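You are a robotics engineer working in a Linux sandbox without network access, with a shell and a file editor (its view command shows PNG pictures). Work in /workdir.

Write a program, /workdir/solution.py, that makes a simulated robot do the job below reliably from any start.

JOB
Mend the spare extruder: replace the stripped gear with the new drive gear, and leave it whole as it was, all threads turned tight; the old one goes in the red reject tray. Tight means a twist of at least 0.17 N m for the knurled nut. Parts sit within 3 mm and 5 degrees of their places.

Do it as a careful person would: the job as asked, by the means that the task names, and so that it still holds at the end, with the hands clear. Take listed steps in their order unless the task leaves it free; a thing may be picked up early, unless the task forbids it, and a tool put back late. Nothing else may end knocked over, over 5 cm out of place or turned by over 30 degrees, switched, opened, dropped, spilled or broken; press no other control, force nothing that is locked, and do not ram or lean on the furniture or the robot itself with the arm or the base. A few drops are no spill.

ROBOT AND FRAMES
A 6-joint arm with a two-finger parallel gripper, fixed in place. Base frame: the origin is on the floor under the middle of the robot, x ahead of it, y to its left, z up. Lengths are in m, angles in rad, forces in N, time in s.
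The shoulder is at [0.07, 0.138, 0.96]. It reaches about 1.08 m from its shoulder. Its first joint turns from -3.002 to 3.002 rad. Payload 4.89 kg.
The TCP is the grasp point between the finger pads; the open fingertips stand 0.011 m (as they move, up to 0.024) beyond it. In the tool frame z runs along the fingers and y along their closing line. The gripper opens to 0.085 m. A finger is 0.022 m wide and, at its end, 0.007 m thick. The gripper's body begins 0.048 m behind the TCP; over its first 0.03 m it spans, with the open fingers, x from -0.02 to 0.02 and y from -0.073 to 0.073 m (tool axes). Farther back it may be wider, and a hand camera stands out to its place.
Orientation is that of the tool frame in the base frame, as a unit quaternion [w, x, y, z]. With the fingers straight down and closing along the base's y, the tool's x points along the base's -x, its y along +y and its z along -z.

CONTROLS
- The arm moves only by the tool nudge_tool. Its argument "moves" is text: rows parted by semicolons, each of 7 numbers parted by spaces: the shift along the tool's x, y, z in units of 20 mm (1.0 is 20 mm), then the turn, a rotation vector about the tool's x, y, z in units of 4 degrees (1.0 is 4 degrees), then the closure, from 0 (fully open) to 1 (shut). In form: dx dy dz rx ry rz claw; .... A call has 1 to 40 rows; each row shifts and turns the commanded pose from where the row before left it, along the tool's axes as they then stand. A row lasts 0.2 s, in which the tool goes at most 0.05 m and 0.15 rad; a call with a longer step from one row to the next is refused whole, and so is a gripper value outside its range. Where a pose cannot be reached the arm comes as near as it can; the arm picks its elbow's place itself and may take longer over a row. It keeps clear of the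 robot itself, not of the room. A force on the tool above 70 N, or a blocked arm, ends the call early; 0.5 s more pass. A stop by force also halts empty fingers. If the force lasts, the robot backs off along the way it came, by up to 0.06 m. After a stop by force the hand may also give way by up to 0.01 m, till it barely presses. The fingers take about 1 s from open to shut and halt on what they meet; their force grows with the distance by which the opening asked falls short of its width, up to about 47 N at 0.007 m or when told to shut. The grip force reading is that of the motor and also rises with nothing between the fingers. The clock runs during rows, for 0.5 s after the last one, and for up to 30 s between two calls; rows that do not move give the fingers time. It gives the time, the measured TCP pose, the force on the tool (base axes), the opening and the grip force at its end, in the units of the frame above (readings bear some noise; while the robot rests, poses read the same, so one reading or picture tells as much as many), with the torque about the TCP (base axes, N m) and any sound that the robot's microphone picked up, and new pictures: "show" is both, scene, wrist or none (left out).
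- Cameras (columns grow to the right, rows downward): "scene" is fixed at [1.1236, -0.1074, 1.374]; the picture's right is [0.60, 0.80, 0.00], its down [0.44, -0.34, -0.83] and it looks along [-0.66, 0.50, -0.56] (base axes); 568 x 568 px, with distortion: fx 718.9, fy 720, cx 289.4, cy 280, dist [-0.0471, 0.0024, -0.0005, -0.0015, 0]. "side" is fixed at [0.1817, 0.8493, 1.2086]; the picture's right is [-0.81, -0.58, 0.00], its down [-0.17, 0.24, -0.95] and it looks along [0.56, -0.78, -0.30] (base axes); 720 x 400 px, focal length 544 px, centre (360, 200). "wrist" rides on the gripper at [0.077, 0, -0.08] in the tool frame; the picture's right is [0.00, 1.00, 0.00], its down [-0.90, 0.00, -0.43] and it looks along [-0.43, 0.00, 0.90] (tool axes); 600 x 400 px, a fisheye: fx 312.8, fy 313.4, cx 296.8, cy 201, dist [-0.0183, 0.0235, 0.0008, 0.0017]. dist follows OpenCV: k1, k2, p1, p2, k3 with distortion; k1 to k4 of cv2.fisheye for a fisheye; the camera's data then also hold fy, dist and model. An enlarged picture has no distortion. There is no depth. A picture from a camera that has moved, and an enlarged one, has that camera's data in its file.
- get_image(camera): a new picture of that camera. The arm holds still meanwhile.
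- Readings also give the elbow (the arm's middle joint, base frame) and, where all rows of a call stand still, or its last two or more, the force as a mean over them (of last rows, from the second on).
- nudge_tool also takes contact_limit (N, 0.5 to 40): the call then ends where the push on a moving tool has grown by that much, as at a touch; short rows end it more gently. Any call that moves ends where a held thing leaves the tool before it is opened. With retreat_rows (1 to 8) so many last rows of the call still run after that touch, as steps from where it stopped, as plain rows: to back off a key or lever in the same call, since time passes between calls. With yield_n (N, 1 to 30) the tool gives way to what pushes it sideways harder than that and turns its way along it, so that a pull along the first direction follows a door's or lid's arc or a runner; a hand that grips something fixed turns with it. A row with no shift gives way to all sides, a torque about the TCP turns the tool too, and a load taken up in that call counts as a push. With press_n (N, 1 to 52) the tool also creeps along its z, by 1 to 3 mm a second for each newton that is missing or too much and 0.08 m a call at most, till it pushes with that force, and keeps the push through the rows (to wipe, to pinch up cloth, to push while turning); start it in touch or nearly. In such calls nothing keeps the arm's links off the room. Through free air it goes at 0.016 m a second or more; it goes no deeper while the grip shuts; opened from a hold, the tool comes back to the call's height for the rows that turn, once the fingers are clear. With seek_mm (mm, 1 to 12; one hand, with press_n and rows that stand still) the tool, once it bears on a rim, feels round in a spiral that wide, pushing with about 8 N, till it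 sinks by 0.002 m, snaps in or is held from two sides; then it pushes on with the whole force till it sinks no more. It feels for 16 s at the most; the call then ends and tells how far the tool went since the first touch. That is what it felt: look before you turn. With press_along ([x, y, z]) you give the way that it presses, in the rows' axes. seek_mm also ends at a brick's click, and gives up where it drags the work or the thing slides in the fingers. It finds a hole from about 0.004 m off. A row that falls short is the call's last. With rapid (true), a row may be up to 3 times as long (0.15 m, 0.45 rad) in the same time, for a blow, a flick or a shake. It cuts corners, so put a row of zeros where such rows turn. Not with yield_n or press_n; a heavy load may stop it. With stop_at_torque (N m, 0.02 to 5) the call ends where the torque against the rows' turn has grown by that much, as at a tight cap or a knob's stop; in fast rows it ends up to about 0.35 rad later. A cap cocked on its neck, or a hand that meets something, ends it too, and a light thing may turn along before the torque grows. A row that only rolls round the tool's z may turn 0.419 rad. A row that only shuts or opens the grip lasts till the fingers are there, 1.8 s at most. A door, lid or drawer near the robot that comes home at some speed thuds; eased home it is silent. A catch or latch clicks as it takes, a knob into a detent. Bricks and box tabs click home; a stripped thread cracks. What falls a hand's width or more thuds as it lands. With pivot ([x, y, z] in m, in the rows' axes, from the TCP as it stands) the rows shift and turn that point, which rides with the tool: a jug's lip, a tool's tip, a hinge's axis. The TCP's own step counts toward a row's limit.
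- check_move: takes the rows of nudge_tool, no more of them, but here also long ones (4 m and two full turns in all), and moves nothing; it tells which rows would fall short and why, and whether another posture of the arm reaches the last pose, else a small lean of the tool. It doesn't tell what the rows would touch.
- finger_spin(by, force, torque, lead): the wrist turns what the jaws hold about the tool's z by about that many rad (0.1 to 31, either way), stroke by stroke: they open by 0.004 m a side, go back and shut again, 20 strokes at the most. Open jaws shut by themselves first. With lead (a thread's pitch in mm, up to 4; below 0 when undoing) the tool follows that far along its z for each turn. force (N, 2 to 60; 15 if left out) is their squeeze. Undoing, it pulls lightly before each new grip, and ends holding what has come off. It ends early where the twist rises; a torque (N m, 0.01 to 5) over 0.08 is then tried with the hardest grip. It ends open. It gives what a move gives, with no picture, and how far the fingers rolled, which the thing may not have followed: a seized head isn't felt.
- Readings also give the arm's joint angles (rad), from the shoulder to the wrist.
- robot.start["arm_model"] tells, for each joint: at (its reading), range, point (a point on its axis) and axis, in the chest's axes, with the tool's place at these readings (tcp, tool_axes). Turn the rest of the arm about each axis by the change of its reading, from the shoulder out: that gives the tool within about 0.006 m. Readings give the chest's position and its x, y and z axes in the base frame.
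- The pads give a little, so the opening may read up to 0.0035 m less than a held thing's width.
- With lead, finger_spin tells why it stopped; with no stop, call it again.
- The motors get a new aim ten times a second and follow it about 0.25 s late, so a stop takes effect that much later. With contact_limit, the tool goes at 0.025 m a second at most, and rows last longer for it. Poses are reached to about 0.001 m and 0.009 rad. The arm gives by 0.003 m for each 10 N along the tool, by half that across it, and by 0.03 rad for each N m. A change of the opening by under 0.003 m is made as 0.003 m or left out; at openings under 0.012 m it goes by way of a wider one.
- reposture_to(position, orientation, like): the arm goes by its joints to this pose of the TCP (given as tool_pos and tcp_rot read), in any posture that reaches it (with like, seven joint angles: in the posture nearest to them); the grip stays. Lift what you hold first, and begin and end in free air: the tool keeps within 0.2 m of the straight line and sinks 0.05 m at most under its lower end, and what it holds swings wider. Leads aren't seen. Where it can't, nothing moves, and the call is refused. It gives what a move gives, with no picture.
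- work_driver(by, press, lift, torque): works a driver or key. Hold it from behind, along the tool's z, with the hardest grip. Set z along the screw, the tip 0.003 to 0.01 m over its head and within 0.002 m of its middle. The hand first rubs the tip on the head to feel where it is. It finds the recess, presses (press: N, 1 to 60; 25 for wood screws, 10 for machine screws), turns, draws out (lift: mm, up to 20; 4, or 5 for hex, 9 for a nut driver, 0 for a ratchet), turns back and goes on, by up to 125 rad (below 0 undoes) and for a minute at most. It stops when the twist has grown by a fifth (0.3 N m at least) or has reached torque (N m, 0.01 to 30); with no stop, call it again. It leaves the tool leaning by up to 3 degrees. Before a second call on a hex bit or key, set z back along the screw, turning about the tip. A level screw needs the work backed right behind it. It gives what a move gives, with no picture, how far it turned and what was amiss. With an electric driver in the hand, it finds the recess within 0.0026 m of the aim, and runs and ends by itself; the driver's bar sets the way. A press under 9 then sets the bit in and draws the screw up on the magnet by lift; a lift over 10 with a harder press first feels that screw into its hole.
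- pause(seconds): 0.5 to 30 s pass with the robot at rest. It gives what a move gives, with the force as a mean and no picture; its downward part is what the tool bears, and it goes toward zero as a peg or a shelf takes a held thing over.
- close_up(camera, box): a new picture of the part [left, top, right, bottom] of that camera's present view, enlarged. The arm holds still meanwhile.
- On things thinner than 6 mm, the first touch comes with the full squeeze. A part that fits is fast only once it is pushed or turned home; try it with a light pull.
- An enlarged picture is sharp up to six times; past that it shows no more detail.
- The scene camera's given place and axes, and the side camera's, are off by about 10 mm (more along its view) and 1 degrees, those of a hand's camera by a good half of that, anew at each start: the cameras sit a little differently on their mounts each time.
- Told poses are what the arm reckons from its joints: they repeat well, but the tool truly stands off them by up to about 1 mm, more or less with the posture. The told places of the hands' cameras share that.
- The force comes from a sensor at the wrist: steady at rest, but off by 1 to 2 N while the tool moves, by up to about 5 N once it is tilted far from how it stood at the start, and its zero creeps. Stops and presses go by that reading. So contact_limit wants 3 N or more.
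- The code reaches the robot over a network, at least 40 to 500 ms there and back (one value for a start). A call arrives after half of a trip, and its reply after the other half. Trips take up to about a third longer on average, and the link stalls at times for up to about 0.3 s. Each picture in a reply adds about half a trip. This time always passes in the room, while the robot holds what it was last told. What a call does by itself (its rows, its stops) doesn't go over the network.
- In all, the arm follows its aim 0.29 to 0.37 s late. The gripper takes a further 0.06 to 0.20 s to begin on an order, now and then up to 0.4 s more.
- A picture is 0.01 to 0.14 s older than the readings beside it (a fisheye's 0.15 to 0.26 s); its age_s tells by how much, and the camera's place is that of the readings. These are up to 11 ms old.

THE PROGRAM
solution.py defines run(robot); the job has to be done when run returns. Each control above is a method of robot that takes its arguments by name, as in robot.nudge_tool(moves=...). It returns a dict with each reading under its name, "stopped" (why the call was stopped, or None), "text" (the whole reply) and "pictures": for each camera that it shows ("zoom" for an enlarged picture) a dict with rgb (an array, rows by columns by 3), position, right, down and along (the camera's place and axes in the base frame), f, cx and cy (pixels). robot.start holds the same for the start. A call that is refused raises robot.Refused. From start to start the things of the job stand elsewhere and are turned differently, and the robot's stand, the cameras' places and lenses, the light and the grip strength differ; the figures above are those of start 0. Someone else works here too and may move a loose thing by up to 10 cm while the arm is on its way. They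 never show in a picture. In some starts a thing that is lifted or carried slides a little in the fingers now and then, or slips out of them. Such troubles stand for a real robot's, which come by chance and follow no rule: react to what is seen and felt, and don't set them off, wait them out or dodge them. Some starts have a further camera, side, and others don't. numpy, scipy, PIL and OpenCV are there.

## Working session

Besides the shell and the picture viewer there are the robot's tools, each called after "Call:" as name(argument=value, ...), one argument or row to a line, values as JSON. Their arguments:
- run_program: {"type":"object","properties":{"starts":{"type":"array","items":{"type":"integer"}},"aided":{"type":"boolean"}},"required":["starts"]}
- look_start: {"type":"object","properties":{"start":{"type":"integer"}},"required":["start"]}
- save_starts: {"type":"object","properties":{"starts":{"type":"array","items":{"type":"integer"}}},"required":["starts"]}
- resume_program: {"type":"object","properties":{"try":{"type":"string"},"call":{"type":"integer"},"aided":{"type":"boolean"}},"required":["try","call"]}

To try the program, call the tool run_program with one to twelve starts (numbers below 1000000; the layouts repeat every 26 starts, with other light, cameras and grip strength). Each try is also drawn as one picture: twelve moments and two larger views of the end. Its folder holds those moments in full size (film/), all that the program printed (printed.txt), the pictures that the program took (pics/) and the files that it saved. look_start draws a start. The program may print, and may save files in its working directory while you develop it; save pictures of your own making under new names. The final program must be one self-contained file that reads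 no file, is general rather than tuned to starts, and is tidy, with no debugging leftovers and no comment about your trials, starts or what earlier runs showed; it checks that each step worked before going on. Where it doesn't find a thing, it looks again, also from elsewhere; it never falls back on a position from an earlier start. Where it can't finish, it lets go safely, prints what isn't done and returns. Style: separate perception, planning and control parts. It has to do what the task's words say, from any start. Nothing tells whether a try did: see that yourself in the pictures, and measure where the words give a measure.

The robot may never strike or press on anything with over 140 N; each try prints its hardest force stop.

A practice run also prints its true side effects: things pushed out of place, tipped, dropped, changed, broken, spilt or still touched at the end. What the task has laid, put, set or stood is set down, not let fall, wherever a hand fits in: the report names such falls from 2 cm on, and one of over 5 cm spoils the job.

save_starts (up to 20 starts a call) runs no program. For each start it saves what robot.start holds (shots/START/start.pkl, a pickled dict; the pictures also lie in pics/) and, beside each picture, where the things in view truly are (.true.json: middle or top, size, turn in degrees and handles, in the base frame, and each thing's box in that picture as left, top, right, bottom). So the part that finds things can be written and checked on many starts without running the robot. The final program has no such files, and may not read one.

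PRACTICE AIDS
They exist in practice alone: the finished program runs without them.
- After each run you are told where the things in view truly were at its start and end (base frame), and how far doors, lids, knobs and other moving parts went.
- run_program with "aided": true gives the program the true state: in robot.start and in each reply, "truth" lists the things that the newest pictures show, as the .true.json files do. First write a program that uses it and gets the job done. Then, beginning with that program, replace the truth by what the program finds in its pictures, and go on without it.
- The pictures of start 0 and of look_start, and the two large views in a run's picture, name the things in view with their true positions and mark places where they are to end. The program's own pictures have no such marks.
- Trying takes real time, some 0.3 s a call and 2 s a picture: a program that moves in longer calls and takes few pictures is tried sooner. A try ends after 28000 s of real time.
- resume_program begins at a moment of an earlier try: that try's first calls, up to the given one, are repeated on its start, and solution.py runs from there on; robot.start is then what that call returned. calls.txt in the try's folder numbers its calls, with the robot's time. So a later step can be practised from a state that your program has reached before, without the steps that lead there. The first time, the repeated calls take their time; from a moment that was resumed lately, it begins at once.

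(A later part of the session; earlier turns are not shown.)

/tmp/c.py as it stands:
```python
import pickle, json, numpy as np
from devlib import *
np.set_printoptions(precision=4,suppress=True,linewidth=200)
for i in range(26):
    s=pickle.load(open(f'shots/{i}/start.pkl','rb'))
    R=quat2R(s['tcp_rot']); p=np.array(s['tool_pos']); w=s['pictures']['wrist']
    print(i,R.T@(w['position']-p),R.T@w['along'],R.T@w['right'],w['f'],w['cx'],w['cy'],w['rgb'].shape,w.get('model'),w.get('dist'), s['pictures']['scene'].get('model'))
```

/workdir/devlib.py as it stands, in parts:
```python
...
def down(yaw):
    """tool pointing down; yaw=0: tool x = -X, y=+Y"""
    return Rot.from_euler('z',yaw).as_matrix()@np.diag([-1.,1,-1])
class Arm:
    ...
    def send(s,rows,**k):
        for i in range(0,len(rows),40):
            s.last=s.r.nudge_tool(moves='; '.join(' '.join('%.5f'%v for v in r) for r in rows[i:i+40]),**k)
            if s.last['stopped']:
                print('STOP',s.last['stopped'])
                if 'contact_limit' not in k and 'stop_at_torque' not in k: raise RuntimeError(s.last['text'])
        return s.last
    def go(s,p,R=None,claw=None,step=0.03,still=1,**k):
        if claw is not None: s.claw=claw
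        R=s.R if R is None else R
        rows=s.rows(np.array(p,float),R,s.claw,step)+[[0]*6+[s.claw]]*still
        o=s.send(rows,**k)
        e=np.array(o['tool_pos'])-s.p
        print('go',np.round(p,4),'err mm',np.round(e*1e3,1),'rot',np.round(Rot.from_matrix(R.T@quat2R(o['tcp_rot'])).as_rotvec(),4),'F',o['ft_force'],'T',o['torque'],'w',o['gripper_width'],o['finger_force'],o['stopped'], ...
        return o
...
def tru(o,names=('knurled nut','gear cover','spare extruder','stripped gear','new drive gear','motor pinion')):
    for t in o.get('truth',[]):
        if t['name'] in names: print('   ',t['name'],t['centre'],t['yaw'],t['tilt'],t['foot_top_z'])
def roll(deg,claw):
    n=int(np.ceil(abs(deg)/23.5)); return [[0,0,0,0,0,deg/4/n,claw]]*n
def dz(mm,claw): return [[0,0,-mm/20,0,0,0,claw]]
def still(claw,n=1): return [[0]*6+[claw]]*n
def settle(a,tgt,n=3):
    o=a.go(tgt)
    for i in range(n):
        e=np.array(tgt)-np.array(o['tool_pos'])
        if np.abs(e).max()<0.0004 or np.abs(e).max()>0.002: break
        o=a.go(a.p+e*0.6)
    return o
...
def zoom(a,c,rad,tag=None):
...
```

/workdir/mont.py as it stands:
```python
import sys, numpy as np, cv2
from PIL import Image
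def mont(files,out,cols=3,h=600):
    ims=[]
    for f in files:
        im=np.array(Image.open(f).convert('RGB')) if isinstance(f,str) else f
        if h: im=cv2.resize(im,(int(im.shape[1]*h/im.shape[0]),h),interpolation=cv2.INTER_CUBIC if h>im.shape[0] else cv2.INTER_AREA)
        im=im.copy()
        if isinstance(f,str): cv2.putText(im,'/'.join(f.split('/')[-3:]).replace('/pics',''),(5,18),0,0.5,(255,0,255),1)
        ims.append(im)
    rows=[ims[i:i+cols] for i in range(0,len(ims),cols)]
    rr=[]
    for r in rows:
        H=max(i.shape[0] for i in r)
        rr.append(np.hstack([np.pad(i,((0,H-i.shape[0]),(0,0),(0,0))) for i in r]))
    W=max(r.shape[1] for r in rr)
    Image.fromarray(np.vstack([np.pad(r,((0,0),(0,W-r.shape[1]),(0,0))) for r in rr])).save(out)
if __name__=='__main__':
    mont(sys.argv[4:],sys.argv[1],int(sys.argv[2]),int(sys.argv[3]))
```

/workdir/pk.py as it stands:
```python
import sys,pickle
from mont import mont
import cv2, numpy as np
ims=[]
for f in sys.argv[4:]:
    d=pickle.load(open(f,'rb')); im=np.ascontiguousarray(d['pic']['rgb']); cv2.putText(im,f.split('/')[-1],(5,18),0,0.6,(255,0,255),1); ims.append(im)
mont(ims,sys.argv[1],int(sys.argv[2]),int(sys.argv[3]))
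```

View /workdir/start0/pics/000_scene.png

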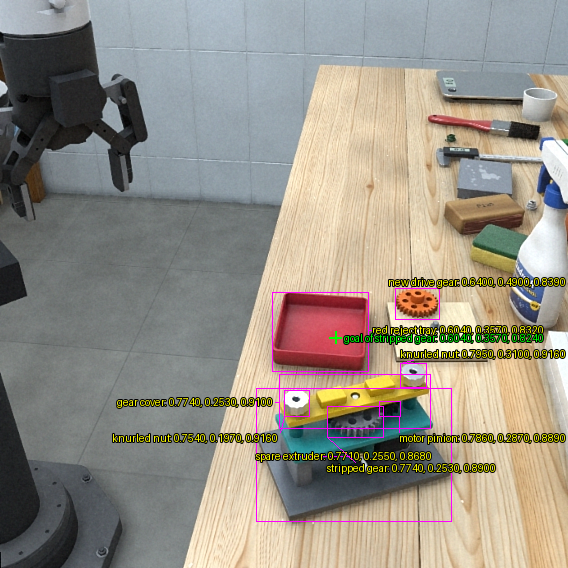

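View /workdir/start0/pics/000_wrist.png

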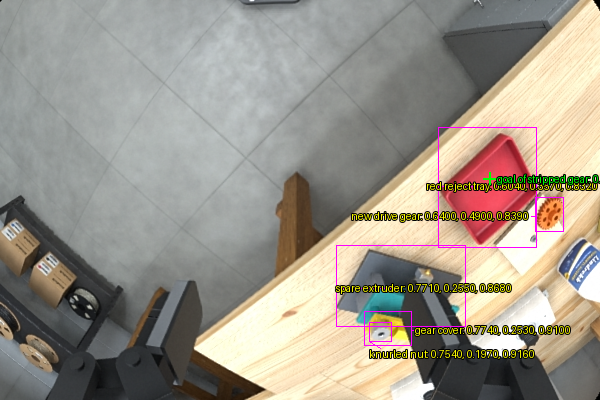

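```bash
cd /workdir && cat c.py | head -60; python3 - <<'E'
import json,glob,pickle,numpy as np
for s in range(26):
    T={}
    for f in glob.glob(f'shots/{s}/pics/*.true.json'):
        d=json.load(open(f))
        d=d if isinstance(d,list) else d.get('things',d)
        for t in d:
            T.setdefault(t['name'],{})[tuple(t.get('centre',t.get('top',[0])))]=t
    st=pickle.load(open(f'shots/{s}/start.pkl','rb'))
    def g(n): return [(k,v['yaw'],v.get('tilt')) for k,v in T.get(n,{}).items()]
    print(s,'cover',g('gear cover'),'new',g('new drive gear'),'tray',g('red reject tray')[:1],'bottle',g('alcohol spray bottle'),st['tool_pos'],st['chest position'])
E
```

```text
import pickle, json, numpy as np
np.set_printoptions(precision=3,suppress=True,linewidth=200)
for i in range(26):
    s=pickle.load(open(f'shots/{i}/start.pkl','rb')); m=s['arm_model']; P=np.array(m['point'])
    t=json.load(open(f'shots/{i}/pics/000_scene.true.json'))['things']
    def slack(c,z):
        r=np.hypot(c[0]-P[0,0],c[1]-P[0,1]); rr=np.sqrt(r*r-0.134**2)-0.1
        return round((0.817-np.hypot(rr,z+0.242-0.96))*1000)
    print(i,P[0],np.round([np.linalg.norm(P[3]-P[1]),np.linalg.norm(P[4]-P[3]),np.linalg.norm(P[6]-m['tcp'])],3),'nuts',[slack(x['centre'],0.95) for x in t if x['name']=='knurled nut'],'cover',[slack(x['centre'],0.96) for x in t if x['name']=='gear cover'],'gear',[slack(x['centre'],0.86) for x in t if x['name']=='new drive gear'])
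0 cover [((0.774, 0.253, 0.91), -110.0, 0)] new [((0.64, 0.49, 0.839), -1.0, 0)] tray [((0.604, 0.357, 0.824), -45.0, None)] bottle [] [0.5519, 0.098, 1.086] [0.0001, -0.0, 0.96]
1 cover [((0.796, 0.256, 0.91), 15.0, 0)] new [((0.772, 0.475, 0.838), 150.0, 17)] tray [((0.534, 0.428, 0.824), -45.0, None)] bottle [] [0.6261, -0.0572, 1.0977] [-0.0001, 0.0, 0.96]
2 cover [((0.834, 0.193, 0.91), -52.0, 0)] new [((0.897, 0.311, 0.83), -180.0, 0)] tray [((0.64, 0.322, 0.824), -45.0, None)] bottle [] [0.5144, -0.1075, 1.1811] [-0.0001, 0.0001, 0.96]
3 cover [((0.885, 0.166, 0.91), -51.0, 0)] new [((0.852, 0.335, 0.83), 42.0, 0)] tray [((0.711, 0.322, 0.824), -45.0, None)] bottle [] [0.4768, -0.2513, 1.1416] [0.0001, -0.0, 0.96]
4 cover [((0.795, 0.304, 0.91), -34.0, 0)] new [((0.603, 0.446, 0.841), 51.0, 3)] tray [((0.569, 0.322, 0.824), -45.0, None)] bottle [] [0.3084, 0.4485, 1.1816] [-0.0001, 0.0001, 0.9599]
5 cover [((0.764, 0.198, 0.91), -20.0, 0)] new [((0.722, 0.505, 0.841), -78.0, 3)] tray [((0.498, 0.393, 0.824), -45.0, None)] bottle [] [0.4909, 0.0323, 1.1544] [-0.0, 0.0, 0.96]
6 cover [((0.74, 0.406, 0.91), -37.0, 0)] new [((0.641, 0.306, 0.83), -48.0, 0)] tray [((0.528, 0.377, 0.824), -45.0, None)] bottle [] [0.5176, -0.1416, 1.1032] [0.0, -0.0002, 0.96]
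7 cover [((0.926, 0.1, 0.91), -15.0, 0)] new [((0.811, 0.211, 0.831), -140.0, 0)] tray [((0.64, 0.251, 0.824), -45.0, None)] bottle [] [0.6196, -0.0271, 1.1336] [0.0, 0.0002, 0.9599]
8 cover [((0.847, 0.268, 0.91), -62.0, 0)] new [((0.665, 0.345, 0.83), -131.0, 0)] tray [((0.569, 0.393, 0.824), -45.0, None)] bottle [] [0.4903, 0.1126, 1.1691] [-0.0001, 0.0001, 0.9599]
9 cover [((0.743, 0.211, 0.91), -47.0, 0)] new [((0.813, 0.406, 0.839), 114.0, 0)] tray [((0.569, 0.322, 0.824), -45.0, None)] bottle [((0.693, 0.58, 0.932), -31.0, 0)] [0.3621, 0.4281, 1.1297] [-0.0, -0.0003, 0.9599]
10 cover [((0.874, 0.302, 0.91), -46.0, 0)] new [((0.998, 0.346, 0.83), 143.0, 0)] tray [((0.711, 0.392, 0.824), -45.0, None)] bottle [] [0.5026, 0.2305, 1.1084] [0.0001, 0.0002, 0.9601]
11 cover [((0.849, 0.168, 0.91), -40.0, 0)] new [((0.797, 0.322, 0.839), 128.0, 0)] tray [((0.605, 0.286, 0.824), -45.0, None)] bottle [] [0.3593, 0.2741, 1.1527] [-0.0001, -0.0002, 0.9601]
12 cover [((0.92, 0.151, 0.91), -43.0, 0)] new [((0.834, 0.281, 0.83), 18.0, 0)] tray [((0.675, 0.357, 0.824), -45.0, None)] bottle [] [0.3107, 0.4221, 1.0782] [0.0, 0.0, 0.9599]
13 cover [((0.798, 0.162, 0.91), -48.0, 0)] new [((0.592, 0.306, 0.837), 77.0, 14)] tray [((0.851, 0.325, 0.824), 112.0, None)] bottle [] [0.5006, 0.2471, 1.1124] [-0.0, -0.0001, 0.9599]
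14 cover [((0.87, 0.15, 0.91), -22.0, 0)] new [((0.926, 0.303, 0.83), 155.0, 0)] tray [((0.689, 0.254, 0.824), -47.0, None)] bottle [((0.764, 0.58, 0.932), -31.0, 0)] [0.4998, 0.3119, 1.0964] [0.0003, -0.0001, 0.9601]
15 cover [((0.857, 0.202, 0.91), -31.0, 0)] new [((0.821, 0.476, 0.835), -162.0, 11)] tray [((0.64, 0.322, 0.824), -45.0, None)] bottle [] [0.3548, 0.3104, 1.1256] [-0.0, 0.0002, 0.9599]
16 cover [((0.839, 0.287, 0.91), -41.0, 0)] new [((0.735, 0.454, 0.83), -53.0, 0)] tray [((0.569, 0.463, 0.824), -45.0, None)] bottle [] [0.3888, 0.3368, 1.1789] [0.0001, 0.0001, 0.9599]
17 cover [((0.837, 0.134, 0.91), -38.0, 0)] new [((0.884, 0.256, 0.83), 149.0, 0)] tray [((0.675, 0.286, 0.824), -45.0, None)] bottle [] [0.3583, 0.3064, 1.1658] [0.0, -0.0001, 0.9599]
18 cover [((0.752, 0.244, 0.91), -15.0, 0)] new [((0.881, 0.331, 0.83), -103.0, 0)] tray [((0.605, 0.357, 0.824), -45.0, None)] bottle [] [0.292, 0.4714, 1.0805] [-0.0001, 0.0001, 0.9601]
19 cover [((0.928, 0.166, 0.91), -62.0, 0)] new [((0.703, 0.49, 0.835), 35.0, 11)] tray [((0.727, 0.309, 0.824), -37.0, None)] bottle [] [0.4203, -0.1615, 1.1215] [-0.0001, -0.0002, 0.9602]
20 cover [((0.784, 0.223, 0.91), -31.0, 0)] new [((0.82, 0.391, 0.835), 117.0, 10)] tray [((0.604, 0.357, 0.824), -45.0, None)] bottle [] [0.5586, 0.0845, 1.1622] [0.0001, 0.0001, 0.96]
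21 cover [((0.737, 0.277, 0.91), -51.0, 0)] new [((0.721, 0.536, 0.839), -144.0, 0)] tray [((0.569, 0.392, 0.824), -45.0, None)] bottle [] [0.319, 0.295, 1.1392] [0.0001, 0.0, 0.9598]
22 cover [((0.735, 0.338, 0.91), -45.0, 0)] new [((0.712, 0.548, 0.839), 135.0, 0)] tray [((0.569, 0.463, 0.824), -45.0, None)] bottle [] [0.2626, 0.4951, 1.1866] [0.0001, 0.0001, 0.9599]
23 cover [((0.793, 0.326, 0.91), -5.0, 0)] new [((0.804, 0.544, 0.839), 11.0, 0)] tray [((0.605, 0.428, 0.824), -45.0, None)] bottle [] [0.387, 0.3987, 1.1634] [-0.0001, -0.0, 0.9599]
24 cover [((0.914, 0.208, 0.91), -11.0, 0)] new [((0.869, 0.41, 0.83), -107.0, 0)] tray [((0.675, 0.287, 0.824), -45.0, None)] bottle [] [0.5562, -0.0679, 1.1359] [0.0, 0.0001, 0.9599]
25 cover [((0.742, 0.456, 0.91), -17.0, 0)] new [((0.527, 0.511, 0.83), 139.0, 0)] tray [((0.428, 0.605, 0.824), -45.0, None)] bottle [] [0.5982, -0.0565, 1.1781] [0.0001, 0.0001, 0.9601]
```

```bash
cd /workdir && cat > solution.py <<'E'
import sys; sys.path.insert(0,'/workdir')
from devlib import *
def chk(robot,a,p,R):
    dp=a.R.T@(np.array(p)-a.p); rv=Rot.from_matrix(a.R.T@R).as_rotvec()
    row=list(dp/0.02)+list(np.degrees(rv)/4)+[0]
    try:
        o=robot.check_move(moves=' '.join('%.4f'%v for v in row))
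        return o
    except Exception as e: return {'text':'REF '+str(e)}
def run(robot):
    a=Arm(robot)
    print(robot.start['arm_model'])
    T=robot.start['truth']
    for t in T:
        if t['name'] in('knurled nut','gear cover','new drive gear'):
            c=t['centre']
            for z in ([0.94,0.96,1.0] if 'new' not in t['name'] else [0.857,0.90]):
                o=chk(robot,a,[c[0],c[1],z],down(0.3))
                print(t['name'],c,z,o['text'][:400].replace('\n',' | '))
    print(o.keys())
E
```

```text
(no output)
```

Call:
run_program(
  starts=[7,24,10,12],
  aided=true,
)

```text
start 7: the program ran to its end; ended at 3 s after 11 calls; force stops 0; side effects: none; picture: runs/012_start7/film.png
truly, at the start (base frame, m): spare extruder middle [0.925, 0.097, 0.868], turned -15.0 degrees; motor pinion middle [0.891, 0.11, 0.889], turned 3.0 degrees; new drive gear middle [0.811, 0.211, 0.831], turned -140.0 degrees; gear cover middle [0.926, 0.1, 0.91], turned -15.0 degrees; knurled nut middle [0.868, 0.116, 0.916], turned -15.0 degrees; knurled nut middle [0.984, 0.085, 0.916], turned -15.0 degrees; stripped gear middle [0.926, 0.1, 0.89], turned -15.0 degrees; red reject tray top [0.64, 0.251, 0.824], turned -45.0 degrees; red reject tray middle [0.64, 0.251, 0.832], turned -45.0 degrees
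truly, at the end (base frame, m): spare extruder middle [0.925, 0.097, 0.868], turned -15.0 degrees; motor pinion middle [0.891, 0.11, 0.889], turned 3.0 degrees; new drive gear middle [0.811, 0.211, 0.831], turned -140.0 degrees; gear cover middle [0.926, 0.1, 0.91], turned -15.0 degrees; knurled nut middle [0.868, 0.116, 0.916], turned -15.0 degrees; knurled nut middle [0.984, 0.085, 0.916], turned -15.0 degrees; stripped gear middle [0.926, 0.1, 0.89], turned -15.0 degrees; red reject tray top [0.64, 0.251, 0.824], turned -45.0 degrees; red reject tray middle [0.64, 0.251, 0.832], turned -45.0 degrees
{'at': [-0.29007, 0.12235, 0.0, 1.46416, 1.58668, 1.57097, -0.29007], 'range': [[-2.96706, 2.96706], [-1.65806, 1.95477], [0.0, 0.0], [0.03491, 2.86234], [-1.15192, 4.76475], [-2.96706, 2.96706], [-3.05433, 3.05433]], 'point': [[0.06, 0.0, 0.0], [0.0995, 0.1322, 0.0], [0.0995, 0.1322, 0.0], [0.1117, -0.0081, 0.4218], [0.4873, -0.1202, 0.4156], [0.5236, 0.0015, 0.4156], [0.6195, -0.0272, 0.3156]], 'axis': [[0.0, 0.0, 1.0], [0.286, 0.9582, 0.0], [0.0, 0.0, 0.0], [0.286, 0.9582, 0.0], [-0.286, -0.9582, 0.0], [-0.9582, 0.286, -0.0001], [0.0, -0.0002, -1.0]], 'slides': [False, False, False, False, False, False, False], 'tcp': [0.6195, -0.0272, 0.1736], 'tool_axes': [[-1.0, 0.0, 0.0], [0.0, 1.0, -0.0002], [0.0, -0.0002, -1.0]]}
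new drive gear [0.811, 0.211, 0.831] 0.857 every row is in reach
new drive gear [0.811, 0.211, 0.831] 0.9 every row is in reach
gear cover [0.926, 0.1, 0.91] 0.94 every row is in reach
gear cover [0.926, 0.1, 0.91] 0.96 every row is in reach
gear cover [0.926, 0.1, 0.91] 1.0 every row is in reach
knurled nut [0.868, 0.116, 0.916] 0.94 every row is in reach
knurled nut [0.868, 0.116, 0.916] 0.96 every row is in reach
knurled nut [0.868, 0.116, 0.916] 1.0 every row is in reach
knurled nut [0.984, 0.085, 0.916] 0.94 would fall short: row 1 (row 1: joint 3 at its end (1 is at the shoulder); short by 0.041 m and 0.035 rad; no clear posture reaches the last pose from here; it does with the tool turned by [0.157, -0.506, 0.0] rad about the base axes)
knurled nut [0.984, 0.085, 0.916] 0.96 would fall short: row 1 (row 1: joint 3 at its end (1 is at the shoulder); short by 0.047 m and 0.035 rad; no clear posture reaches the last pose from here; it does with the tool turned by [0.157, -0.506, 0.0] rad about the base axes)
knurled nut [0.984, 0.085, 0.916] 1.0 would fall short: row 1 (row 1: joint 3 at its end (1 is at the shoulder); short by 0.061 m and 0.052 rad; no clear posture reaches the last pose from here; it does with the tool turned by [0.157, -0.506, 0.0] rad about the base axes)
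dict_keys(['stopped', 'text', 'would fall short', 'truth', 'pictures'])

start 24: the program ran to its end; ended at 1 s after 11 calls; force stops 0; side effects: none; picture: runs/012_start24/film.png
truly, at the start (base frame, m): spare extruder middle [0.914, 0.204, 0.868], turned -11.0 degrees; motor pinion middle [0.879, 0.214, 0.889], turned 7.0 degrees; new drive gear middle [0.869, 0.41, 0.83], turned -107.0 degrees; gear cover middle [0.914, 0.208, 0.91], turned -11.0 degrees; knurled nut middle [0.855, 0.219, 0.916], turned -11.0 degrees; knurled nut middle [0.973, 0.197, 0.916], turned -11.0 degrees; stripped gear middle [0.914, 0.208, 0.89], turned -11.0 degrees; red reject tray top [0.675, 0.287, 0.824], turned -45.0 degrees
truly, at the end (base frame, m): spare extruder middle [0.914, 0.204, 0.868], turned -11.0 degrees; motor pinion middle [0.879, 0.214, 0.889], turned 7.0 degrees; new drive gear middle [0.869, 0.41, 0.83], turned -107.0 degrees; gear cover middle [0.914, 0.208, 0.91], turned -11.0 degrees; knurled nut middle [0.855, 0.219, 0.916], turned -11.0 degrees; knurled nut middle [0.973, 0.197, 0.916], turned -11.0 degrees; stripped gear middle [0.914, 0.208, 0.89], turned -11.0 degrees; red reject tray top [0.675, 0.287, 0.824], turned -45.0 degrees
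{'at': [-0.40684, -0.02147, 0.0, 1.60972, 1.5879, 1.57115, -0.40736], 'range': [[-2.96706, 2.96706], [-1.65806, 1.95477], [0.0, 0.0], [0.03491, 2.86234], [-1.15192, 4.76475], [-2.96706, 2.96706], [-3.05433, 3.05433]], 'point': [[0.06, 0.0, 0.0], [0.1146, 0.1267, 0.0], [0.1146, 0.1267, 0.0], [0.0544, 0.0101, 0.4249], [0.4143, -0.145, 0.4181], [0.4646, -0.0284, 0.4181], [0.5564, -0.068, 0.318]], 'axis': [[0.0, 0.0, 1.0], [0.3957, 0.9184, 0.0], [0.0, 0.0, 0.0], [0.3957, 0.9184, 0.0], [-0.3957, -0.9184, 0.0], [-0.9184, 0.3957, 0.0003], [-0.0003, -0.0001, -1.0]], 'slides': [False, False, False, False, False, False, False], 'tcp': [0.5563, -0.068, 0.176], 'tool_axes': [[-1.0, -0.0005, 0.0003], [-0.0005, 1.0, -0.0001], [-0.0003, -0.0001, -1.0]]}
new drive gear [0.869, 0.41, 0.83] 0.857 every row is in reach
new drive gear [0.869, 0.41, 0.83] 0.9 every row is in reach
gear cover [0.914, 0.208, 0.91] 0.94 every row is in reach
gear cover [0.914, 0.208, 0.91] 0.96 every row is in reach
gear cover [0.914, 0.208, 0.91] 1.0 every row is in reach
knurled nut [0.855, 0.219, 0.916] 0.94 every row is in reach
knurled nut [0.855, 0.219, 0.916] 0.96 every row is in reach
knurled nut [0.855, 0.219, 0.916] 1.0 every row is in reach
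knurled nut [0.973, 0.197, 0.916] 0.94 would fall short: row 1 (row 1: joint 3 at its end (1 is at the shoulder); short by 0.048 m and 0.035 rad; no clear posture reaches the last pose from here; it does with the tool turned by [0.157, -0.506, 0.0] rad about the base axes)
knurled nut [0.973, 0.197, 0.916] 0.96 would fall short: row 1 (row 1: joint 3 at its end (1 is at the shoulder); short by 0.055 m and 0.035 rad; no clear posture reaches the last pose from here; it does with the tool turned by [0.157, -0.506, 0.0] rad about the base axes)
knurled nut [0.973, 0.197, 0.916] 1.0 would fall short: row 1 (row 1: joint 3 at its end (1 is at the shoulder); short by 0.069 m and 0.052 rad; no clear posture reaches the last pose from here; it does with the tool turned by [0.157, -0.506, 0.0] rad about the base axes)
dict_keys(['stopped', 'text', 'would fall short', 'truth', 'pictures'])

start 10: the program ran to its end; ended at 1 s after 11 calls; force stops 0; side effects: none; picture: runs/012_start10/film.png
truly, at the start (base frame, m): spare extruder middle [0.871, 0.299, 0.868], turned -46.0 degrees; motor pinion middle [0.849, 0.328, 0.889], turned -28.0 degrees; new drive gear middle [0.998, 0.346, 0.83], turned 143.0 degrees; gear cover middle [0.874, 0.302, 0.91], turned -46.0 degrees; knurled nut middle [0.832, 0.345, 0.916], turned -46.0 degrees; knurled nut middle [0.915, 0.259, 0.916], turned -46.0 degrees; stripped gear middle [0.874, 0.302, 0.89], turned -46.0 degrees; red reject tray top [0.711, 0.392, 0.824], turned -45.0 degrees; red reject tray middle [0.711, 0.392, 0.832], turned -45.0 degrees
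truly, at the end (base frame, m): spare extruder middle [0.871, 0.299, 0.868], turned -46.0 degrees; motor pinion middle [0.849, 0.328, 0.889], turned -28.0 degrees; new drive gear middle [0.998, 0.346, 0.83], turned 143.0 degrees; gear cover middle [0.874, 0.302, 0.91], turned -46.0 degrees; knurled nut middle [0.832, 0.345, 0.916], turned -46.0 degrees; knurled nut middle [0.915, 0.259, 0.916], turned -46.0 degrees; stripped gear middle [0.874, 0.302, 0.89], turned -46.0 degrees; red reject tray top [0.711, 0.392, 0.824], turned -45.0 degrees; red reject tray middle [0.711, 0.392, 0.832], turned -45.0 degrees
{'at': [0.20857, -0.02217, 0.0, 1.6804, 1.65667, 1.57115, 0.20804], 'range': [[-2.96706, 2.96706], [-1.65806, 1.95477], [0.0, 0.0], [0.03491, 2.86234], [-1.15192, 4.76475], [-2.96706, 2.96706], [-3.05433, 3.05433]], 'point': [[0.06, 0.0, 0.0], [0.0314, 0.135, 0.0], [0.0314, 0.135, 0.0], [0.0493, 0.0049, 0.4249], [0.4314, 0.0857, 0.3907], [0.4051, 0.21, 0.3907], [0.5028, 0.2306, 0.2905]], 'axis': [[0.0, 0.0, 1.0], [-0.207, 0.9783, 0.0], [0.0, 0.0, 0.0], [-0.207, 0.9783, 0.0], [0.207, -0.9783, 0.0], [-0.9783, -0.207, 0.0015], [-0.0014, -0.0006, -1.0]], 'slides': [False, False, False, False, False, False, False], 'tcp': [0.5026, 0.2305, 0.1485], 'tool_axes': [[-1.0, -0.0005, 0.0014], [-0.0005, 1.0, -0.0006], [-0.0014, -0.0006, -1.0]]}
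new drive gear [0.998, 0.346, 0.83] 0.857 would fall short: row 1 (row 1: joint 3 at its end (1 is at the shoulder); short by 0.104 m and 0.052 rad; no clear posture reaches the last pose from here)
new drive gear [0.998, 0.346, 0.83] 0.9 would fall short: row 1 (row 1: joint 3 at its end (1 is at the shoulder); short by 0.112 m and 0.052 rad; no clear posture reaches the last pose from here)
gear cover [0.874, 0.302, 0.91] 0.94 every row is in reach
gear cover [0.874, 0.302, 0.91] 0.96 every row is in reach
gear cover [0.874, 0.302, 0.91] 1.0 every row is in reach
knurled nut [0.832, 0.345, 0.916] 0.94 every row is in reach
knurled nut [0.832, 0.345, 0.916] 0.96 every row is in reach
knurled nut [0.832, 0.345, 0.916] 1.0 every row is in reach
knurled nut [0.915, 0.259, 0.916] 0.94 every row is in reach
knurled nut [0.915, 0.259, 0.916] 0.96 every row is in reach
knurled nut [0.915, 0.259, 0.916] 1.0 would fall short: row 1 (row 1: joint 3 at its end (1 is at the shoulder); short by 0.017 m and 0.017 rad; no clear posture reaches the last pose from here; it does with the tool turned by [0.471, -0.244, 0.0] rad about the base axes)
dict_keys(['stopped', 'text', 'would fall short', 'truth', 'pictures'])

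start 12: the program ran to its end; ended at 1 s after 11 calls; force stops 0; side effects: none; picture: runs/012_start12/film.png
truly, at the start (base frame, m): spare extruder middle [0.917, 0.148, 0.868], turned -43.0 degrees; motor pinion middle [0.893, 0.175, 0.889], turned -25.0 degrees; new drive gear middle [0.834, 0.281, 0.83], turned 18.0 degrees; gear cover middle [0.92, 0.151, 0.91], turned -43.0 degrees; knurled nut middle [0.876, 0.191, 0.916], turned -43.0 degrees; knurled nut middle [0.964, 0.11, 0.916], turned -43.0 degrees; stripped gear middle [0.92, 0.151, 0.89], turned -43.0 degrees; red reject tray top [0.675, 0.357, 0.824], turned -45.0 degrees; red reject tray middle [0.675, 0.357, 0.832], turned -45.0 degrees
truly, at the end (base frame, m): spare extruder middle [0.917, 0.148, 0.868], turned -43.0 degrees; motor pinion middle [0.893, 0.175, 0.889], turned -25.0 degrees; new drive gear middle [0.834, 0.281, 0.83], turned 18.0 degrees; gear cover middle [0.92, 0.151, 0.91], turned -43.0 degrees; knurled nut middle [0.876, 0.191, 0.916], turned -43.0 degrees; knurled nut middle [0.964, 0.11, 0.916], turned -43.0 degrees; stripped gear middle [0.92, 0.151, 0.89], turned -43.0 degrees; red reject tray top [0.675, 0.357, 0.824], turned -45.0 degrees; red reject tray middle [0.675, 0.357, 0.832], turned -45.0 degrees
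{'at': [0.75887, -0.03368, 0.0, 1.77011, 1.73695, 1.57132, 0.75869], 'range': [[-2.96706, 2.96706], [-1.65806, 1.95477], [0.0, 0.0], [0.03491, 2.86234], [-1.15192, 4.76475], [-2.96706, 2.96706], [-3.05433, 3.05433]], 'point': [[0.06, 0.0, 0.0], [-0.035, 0.1001, 0.0], [-0.035, 0.1001, 0.0], [0.0448, -0.0048, 0.4248], [0.3253, 0.2613, 0.3601], [0.238, 0.3534, 0.3601], [0.3106, 0.4222, 0.2602]], 'axis': [[0.0, 0.0, 1.0], [-0.6881, 0.7256, 0.0], [0.0, 0.0, 0.0], [-0.6881, 0.7256, 0.0], [0.6881, -0.7256, 0.0], [-0.7256, -0.6881, -0.0005], [0.0007, 0.0, -1.0]], 'slides': [False, False, False, False, False, False, False], 'tcp': [0.3107, 0.4222, 0.1181], 'tool_axes': [[-1.0, -0.0002, -0.0007], [-0.0002, 1.0, 0.0], [0.0007, 0.0, -1.0]]}
new drive gear [0.834, 0.281, 0.83] 0.857 every row is in reach
new drive gear [0.834, 0.281, 0.83] 0.9 every row is in reach
gear cover [0.92, 0.151, 0.91] 0.94 every row is in reach
gear cover [0.92, 0.151, 0.91] 0.96 every row is in reach
gear cover [0.92, 0.151, 0.91] 1.0 every row is in reach
knurled nut [0.876, 0.191, 0.916] 0.94 every row is in reach
knurled nut [0.876, 0.191, 0.916] 0.96 every row is in reach
knurled nut [0.876, 0.191, 0.916] 1.0 every row is in reach
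knurled nut [0.964, 0.11, 0.916] 0.94 would fall short: row 1 (row 1: joint 3 at its end (1 is at the shoulder); short by 0.016 m and 0.0 rad; no clear posture reaches the last pose from here; it does with the tool turned by [0.471, -0.244, 0.0] rad about the base axes)
knurled nut [0.964, 0.11, 0.916] 0.96 would fall short: row 1 (row 1: joint 3 at its end (1 is at the shoulder); short by 0.024 m and 0.017 rad; no clear posture reaches the last pose from here; it does with the tool turned by [0.157, -0.506, 0.0] rad about the base axes)
knurled nut [0.964, 0.11, 0.916] 1.0 would fall short: row 1 (row 1: joint 3 at its end (1 is at the shoulder); short by 0.04 m and 0.017 rad; no clear posture reaches the last pose from here; it does with the tool turned by [0.157, -0.506, 0.0] rad about the base axes)
dict_keys(['stopped', 'text', 'would fall short', 'truth', 'pictures'])
```

```bash
cd /workdir && python3 pk.py v/a.png 3 600 runs/009_start0/asm[0-4].pkl runs/010_start0/nut_held0.pkl && ls runs/011* && cat runs/011*/printed.txt | tail -20
```

```text
calls.txt
film
film.png
pics
printed.txt
solution.py
  File "solution.py", line 8, in run
    o=a.go([*a.p[:2],z],show='wrist'); tru(o,['knurled nut'])
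  File "/workdir/devlib.py", line 34, in go
    o=s.send(rows,**k)
  File "/workdir/devlib.py", line 28, in send
    if 'contact_limit' not in k and 'stop_at_torque' not in k: raise RuntimeError(s.last['text'])
                                                               ^^^^^^^^^^^^^^^^^^^^^^^^^^^^^^^^^^
RuntimeError: time_s: 139.8
tool_pos: [0.5303, 0.4594, 0.8996]
tcp_rot: [0.001, -0.389, 0.921, -0.001]
ft_force: [0.1, -0.5, 0.3]
torque: [0.06, 0.02, 0.0]
gripper_width: 0.0
finger_force: 23.1
joint angles: [0.569, 0.496, 0.0, 1.588, 2.084, 1.573, -0.23]
elbow: [0.227, 0.1149, 1.3342]
joints allow a turn about the tool's z of: [3.142, -2.793]
chest position: [0.0001, -0.0, 0.96]
chest axes: [[1.0, 0.0, 0.0], [0.0, 1.0, 0.0], [0.0, 0.0, 1.0]]
stopped in row 3: the held thing left the tool; the commanded pose is now the measured one
```

View /workdir/v/a.png

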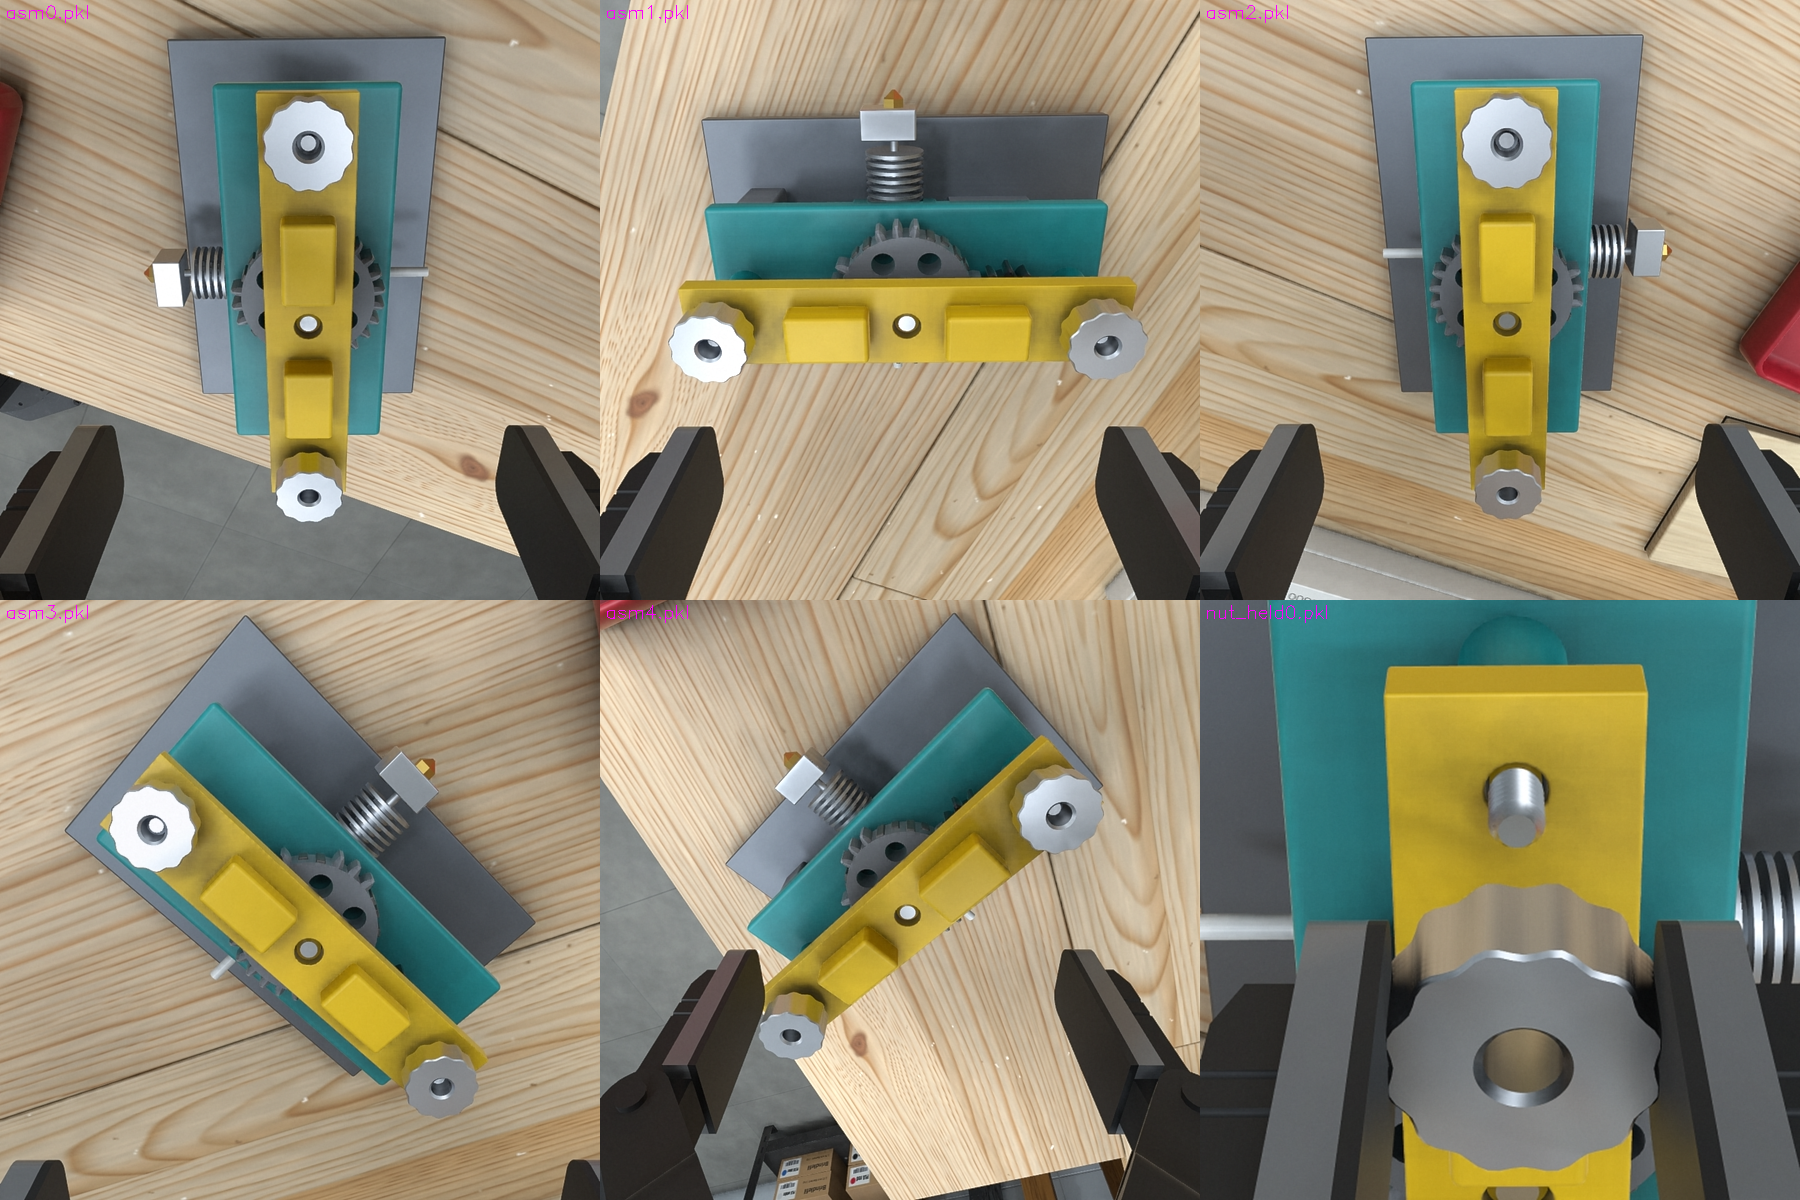

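```bash
cd /workdir && python3 - <<'E'
import pickle
d=pickle.load(open('runs/009_start0/asm3.pkl','rb'))
print({k:v for k,v in d['pic'].items() if k!='rgb'}); print(d['tool'])
s=pickle.load(open('shots/9/start.pkl','rb'))
for c,p in s['pictures'].items(): print(c,{k:v for k,v in p.items() if k!='rgb'})
print({k:v for k,v in s.items() if k not in('pictures','arm_model','text')})
E
python3 mont.py v/a.png 3 568 shots/{9,20,22,21,23,10}/pics/000_scene.png
```

```text
{'position': array([0.7048, 0.2206, 1.1092]), 'right': array([-0.4176,  0.9086,  0.0035]), 'down': array([0.8194, 0.3749, 0.4336]), 'along': array([ 0.3927,  0.1839, -0.9011]), 'f': 696.2, 'cx': 302.1, 'cy': 371.5, 'age_s': 0.187}
{'tool_pos': [0.7748, 0.2531, 1.0292], 'tcp_rot': [0.001, -0.214, 0.977, 0.002], 'gripper_width': 0.0853, 'joint angles': [0.162, 0.644, 0.0, 1.0, 1.644, 1.567, -0.271]}
scene {'position': array([ 0.5563, -0.1515,  1.5987]), 'right': array([ 0.9994, -0.0336,  0.    ]), 'down': array([-0.0266, -0.7928, -0.6089]), 'along': array([ 0.0205,  0.6086, -0.7932]), 'f': 585.3, 'cx': 289.4, 'cy': 280.0, 'fy': 586.2, 'dist': array([-0.0471,  0.0024, -0.0005, -0.0015,  0.    ]), 'model': 'radial', 'age_s': 0.04}
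wrist {'position': array([0.2848, 0.428 , 1.2098]), 'right': array([4.e-04, 1.e+00, 6.e-04]), 'down': array([ 9.036e-01, -6.000e-04,  4.284e-01]), 'along': array([ 4.284e-01,  2.000e-04, -9.036e-01]), 'f': 312.8, 'cx': 296.8, 'cy': 201.0, 'fy': 313.4, 'dist': array([-0.0183,  0.0235,  0.0008,  0.0017]), 'model': 'fisheye', 'age_s': 0.177}
side {'position': array([1.2844, 0.1689, 1.3025]), 'right': array([0.1953, 0.9807, 0.    ]), 'down': array([ 0.4505, -0.0897, -0.8883]), 'along': array([-0.8711,  0.1735, -0.4594]), 'f': 528.6, 'cx': 360.0, 'cy': 200.0, 'age_s': 0.039}
{'stopped': None, 'time_s': 0.0, 'tool_pos': [0.3621, 0.4281, 1.1297], 'tcp_rot': [0.0, 0.0, 1.0, 0.0], 'ft_force': [0.0, 0.0, 0.0], 'torque': [0.0, 0.0, 0.0], 'gripper_width': 0.0852, 'finger_force': 0.0, 'joint angles': [0.698, 0.035, 0.0, 1.569, 1.604, 1.571, 0.698], 'elbow': [0.067, 0.015, 1.3851], 'chest position': [-0.0, -0.0003, 0.9599], 'chest axes': [[1.0, 0.0, 0.0], [0.0, 1.0, 0.0], [0.0, 0.0, 1.0]]}
```

View /workdir/v/a.png

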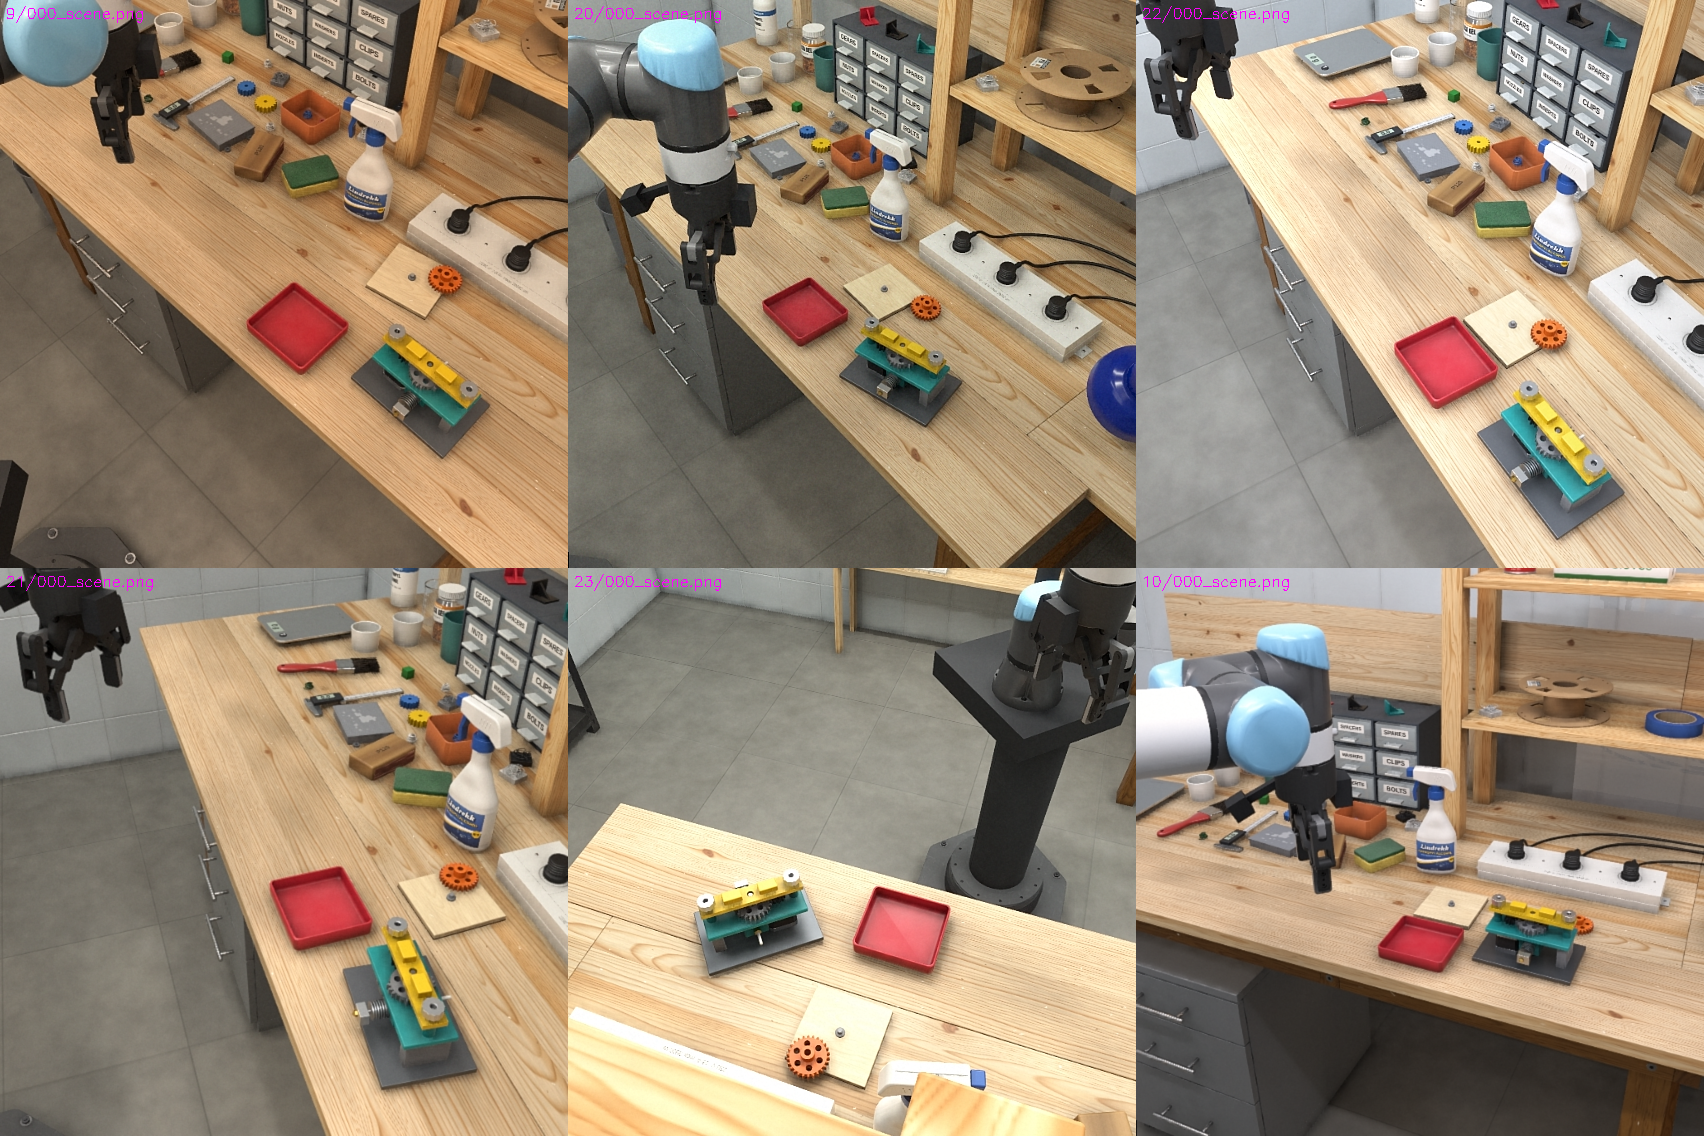

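```bash
cd /workdir && cat > disasm2.py <<'E'
import sys; sys.path.insert(0,'/workdir')
from devlib import *
Y=-47
def D(d): return down(np.radians(d))
def unscrew(a,robot,n,ztcp):
    a.go(n+[0,0,0.06],D(Y-90),claw=0.6)
    a.go(n+[0,0,0.06],D(Y),claw=0.6)
    settle(a,[*n[:2],ztcp])
    for k in range(16):
        o=a.send(still(1.0)); st('grip',o); p0=np.array(o['tool_pos'])
        o=a.send(roll(-180,1)+dz(0.5,1)+still(1,2)); st('turn%d'%k,o); a.p[2]+=0.0005
        a.R=D(Y+180)
        z=o['tool_pos'][2]; e=(np.array(o['tool_pos'])-p0)*[1,1,0]
        if k>=10:
            o=a.send(dz(2.5,1)+still(1,3)); st('pull',o)
            if o['tool_pos'][2]-z>0.0014: a.p[2]+=0.0025; break
            o=a.send(dz(-2.5,1))
        rows=still(0.62)+dz(5,0.62)+roll(180,0.62)+dz(-5,0.62); a.R=D(Y)
        rows+=a.rows(a.p+e*0.4,a.R,0.62)
        o=a.send(rows); st('back',o)
    a.claw=1
    a.go(a.p+[0,0,0.015],contact_limit=5)
def setdown(a,P,z,claw,yaw):
    a.go([*a.p[:2],0.97]); a.go([*P,0.97],D(yaw)); a.go([*P,z+0.006])
    o=a.go([*P,z-0.006],step=0.001,contact_limit=4,still=0); a.p[2]=o['tool_pos'][2]
    a.go(a.p,claw=claw); a.go(a.p+[0,0,0.03])
def run(robot):
    a=Arm(robot)
    T=robot.start['truth']
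    n=[np.array(t['centre']) for t in T if t['name']=='knurled nut']
    print(n)
    c=(n[0]+n[1])/2; c[2]=0.909
    for i,(p,th) in enumerate([((0.50,0.35,1.13),45),((0.66,0.25,1.13),45),((0.76,0.05,1.13),45)]):
        a.go(p,D(th),still=2); o=robot.get_image(camera='wrist'); pickle.dump(dict(pic=o['pictures']['wrist'],truth=o.get('truth')),open('survey%d.pkl'%i,'wb'))
    for i,th in enumerate([Y,Y+90,Y+180]):
        a.go(c+[0,0,0.08],D(th),still=2); zoom(a,c,0.095,'asm%d'%i)
    for k,P in enumerate([(0.85,0.06),(0.88,0.11)]):
        unscrew(a,robot,n[1-k],0.9395)
        zoom(a,a.p-[0,0,0.027],0.025,'nut_held%d'%k)
        setdown(a,P,0.82+0.0065+0.0242,0.5,45)
        zoom(a,[*P,0.827],0.025,'nut_table%d'%k)
        a.go([*P,0.97])
    a.go(c+[0,0,0.08],D(Y),claw=0.5,still=2); zoom(a,c,0.085,'cover0')
    settle(a,[*c[:2],0.903+0.0238])
    o=a.go(a.p,claw=1)
    zoom(a,c,0.085,'cover_held0')
    o=a.go(a.p+[0,0,0.025],contact_limit=5)
    zoom(a,c+[0,0,0.025],0.085,'cover_held1')
    setdown(a,(0.85,0.25),0.821+0.0238,0.5,Y)
    zoom(a,[0.85,0.25,0.827],0.085,'cover_table0')
    a.go([0.85,0.25,0.97],claw=0)
    c[2]=0.889
    for i,(th,h,off) in enumerate([(Y,0.06,0),(Y+90,0.06,0),(Y+180,0.06,0),(Y+90,0.06,0.05)]):
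        a.go(c+[off*np.cos(np.radians(th)),off*np.sin(np.radians(th)),h],D(th),still=2); zoom(a,c,0.085,'open%d'%i); zoom(a,c,0.05,'openz%d'%i)
    a.go(c+[0,0,0.06],D(Y),claw=0.6)
    settle(a,[*c[:2],0.891+0.0246])
    o=a.go(a.p,claw=1)
    o=a.go(a.p+[0,0,0.035],contact_limit=5)
    zoom(a,a.p-[0,0,0.025],0.04,'old_held0')
    setdown(a,(0.569,0.322),0.824+0.011+0.0246,0.6,Y)
    zoom(a,[0.569,0.322,0.83],0.085,'tray0')
    o=a.go([0.569,0.322,0.97],show='wrist',claw=0); tru(o)
    c[2]=0.88
    for i,(th,h,off) in enumerate([(Y,0.07,0),(Y+90,0.07,0),(Y+180,0.07,0),(Y+90,0.07,0.05)]):
        a.go(c+[off*np.cos(np.radians(th)),off*np.sin(np.radians(th)),h],D(th),still=2); zoom(a,c,0.085,'bare%d'%i); zoom(a,c,0.05,'barez%d'%i)
    g=np.array([0.813,0.406,0.838])
    a.go([*a.p[:2],0.97]); a.go([*g[:2],0.97],D(45))
    for i,(th,h,off) in enumerate([(0,0.07,0),(90,0.07,0),(45,0.07,0.03)]):
        a.go(g+[off*np.cos(np.radians(th)),off*np.sin(np.radians(th)),h],D(th),still=2); zoom(a,g,0.04,'new%d'%i)
    a.go([*g[:2],0.9],D(45))
E
cp disasm2.py solution.py
```

```text
(no output)
```

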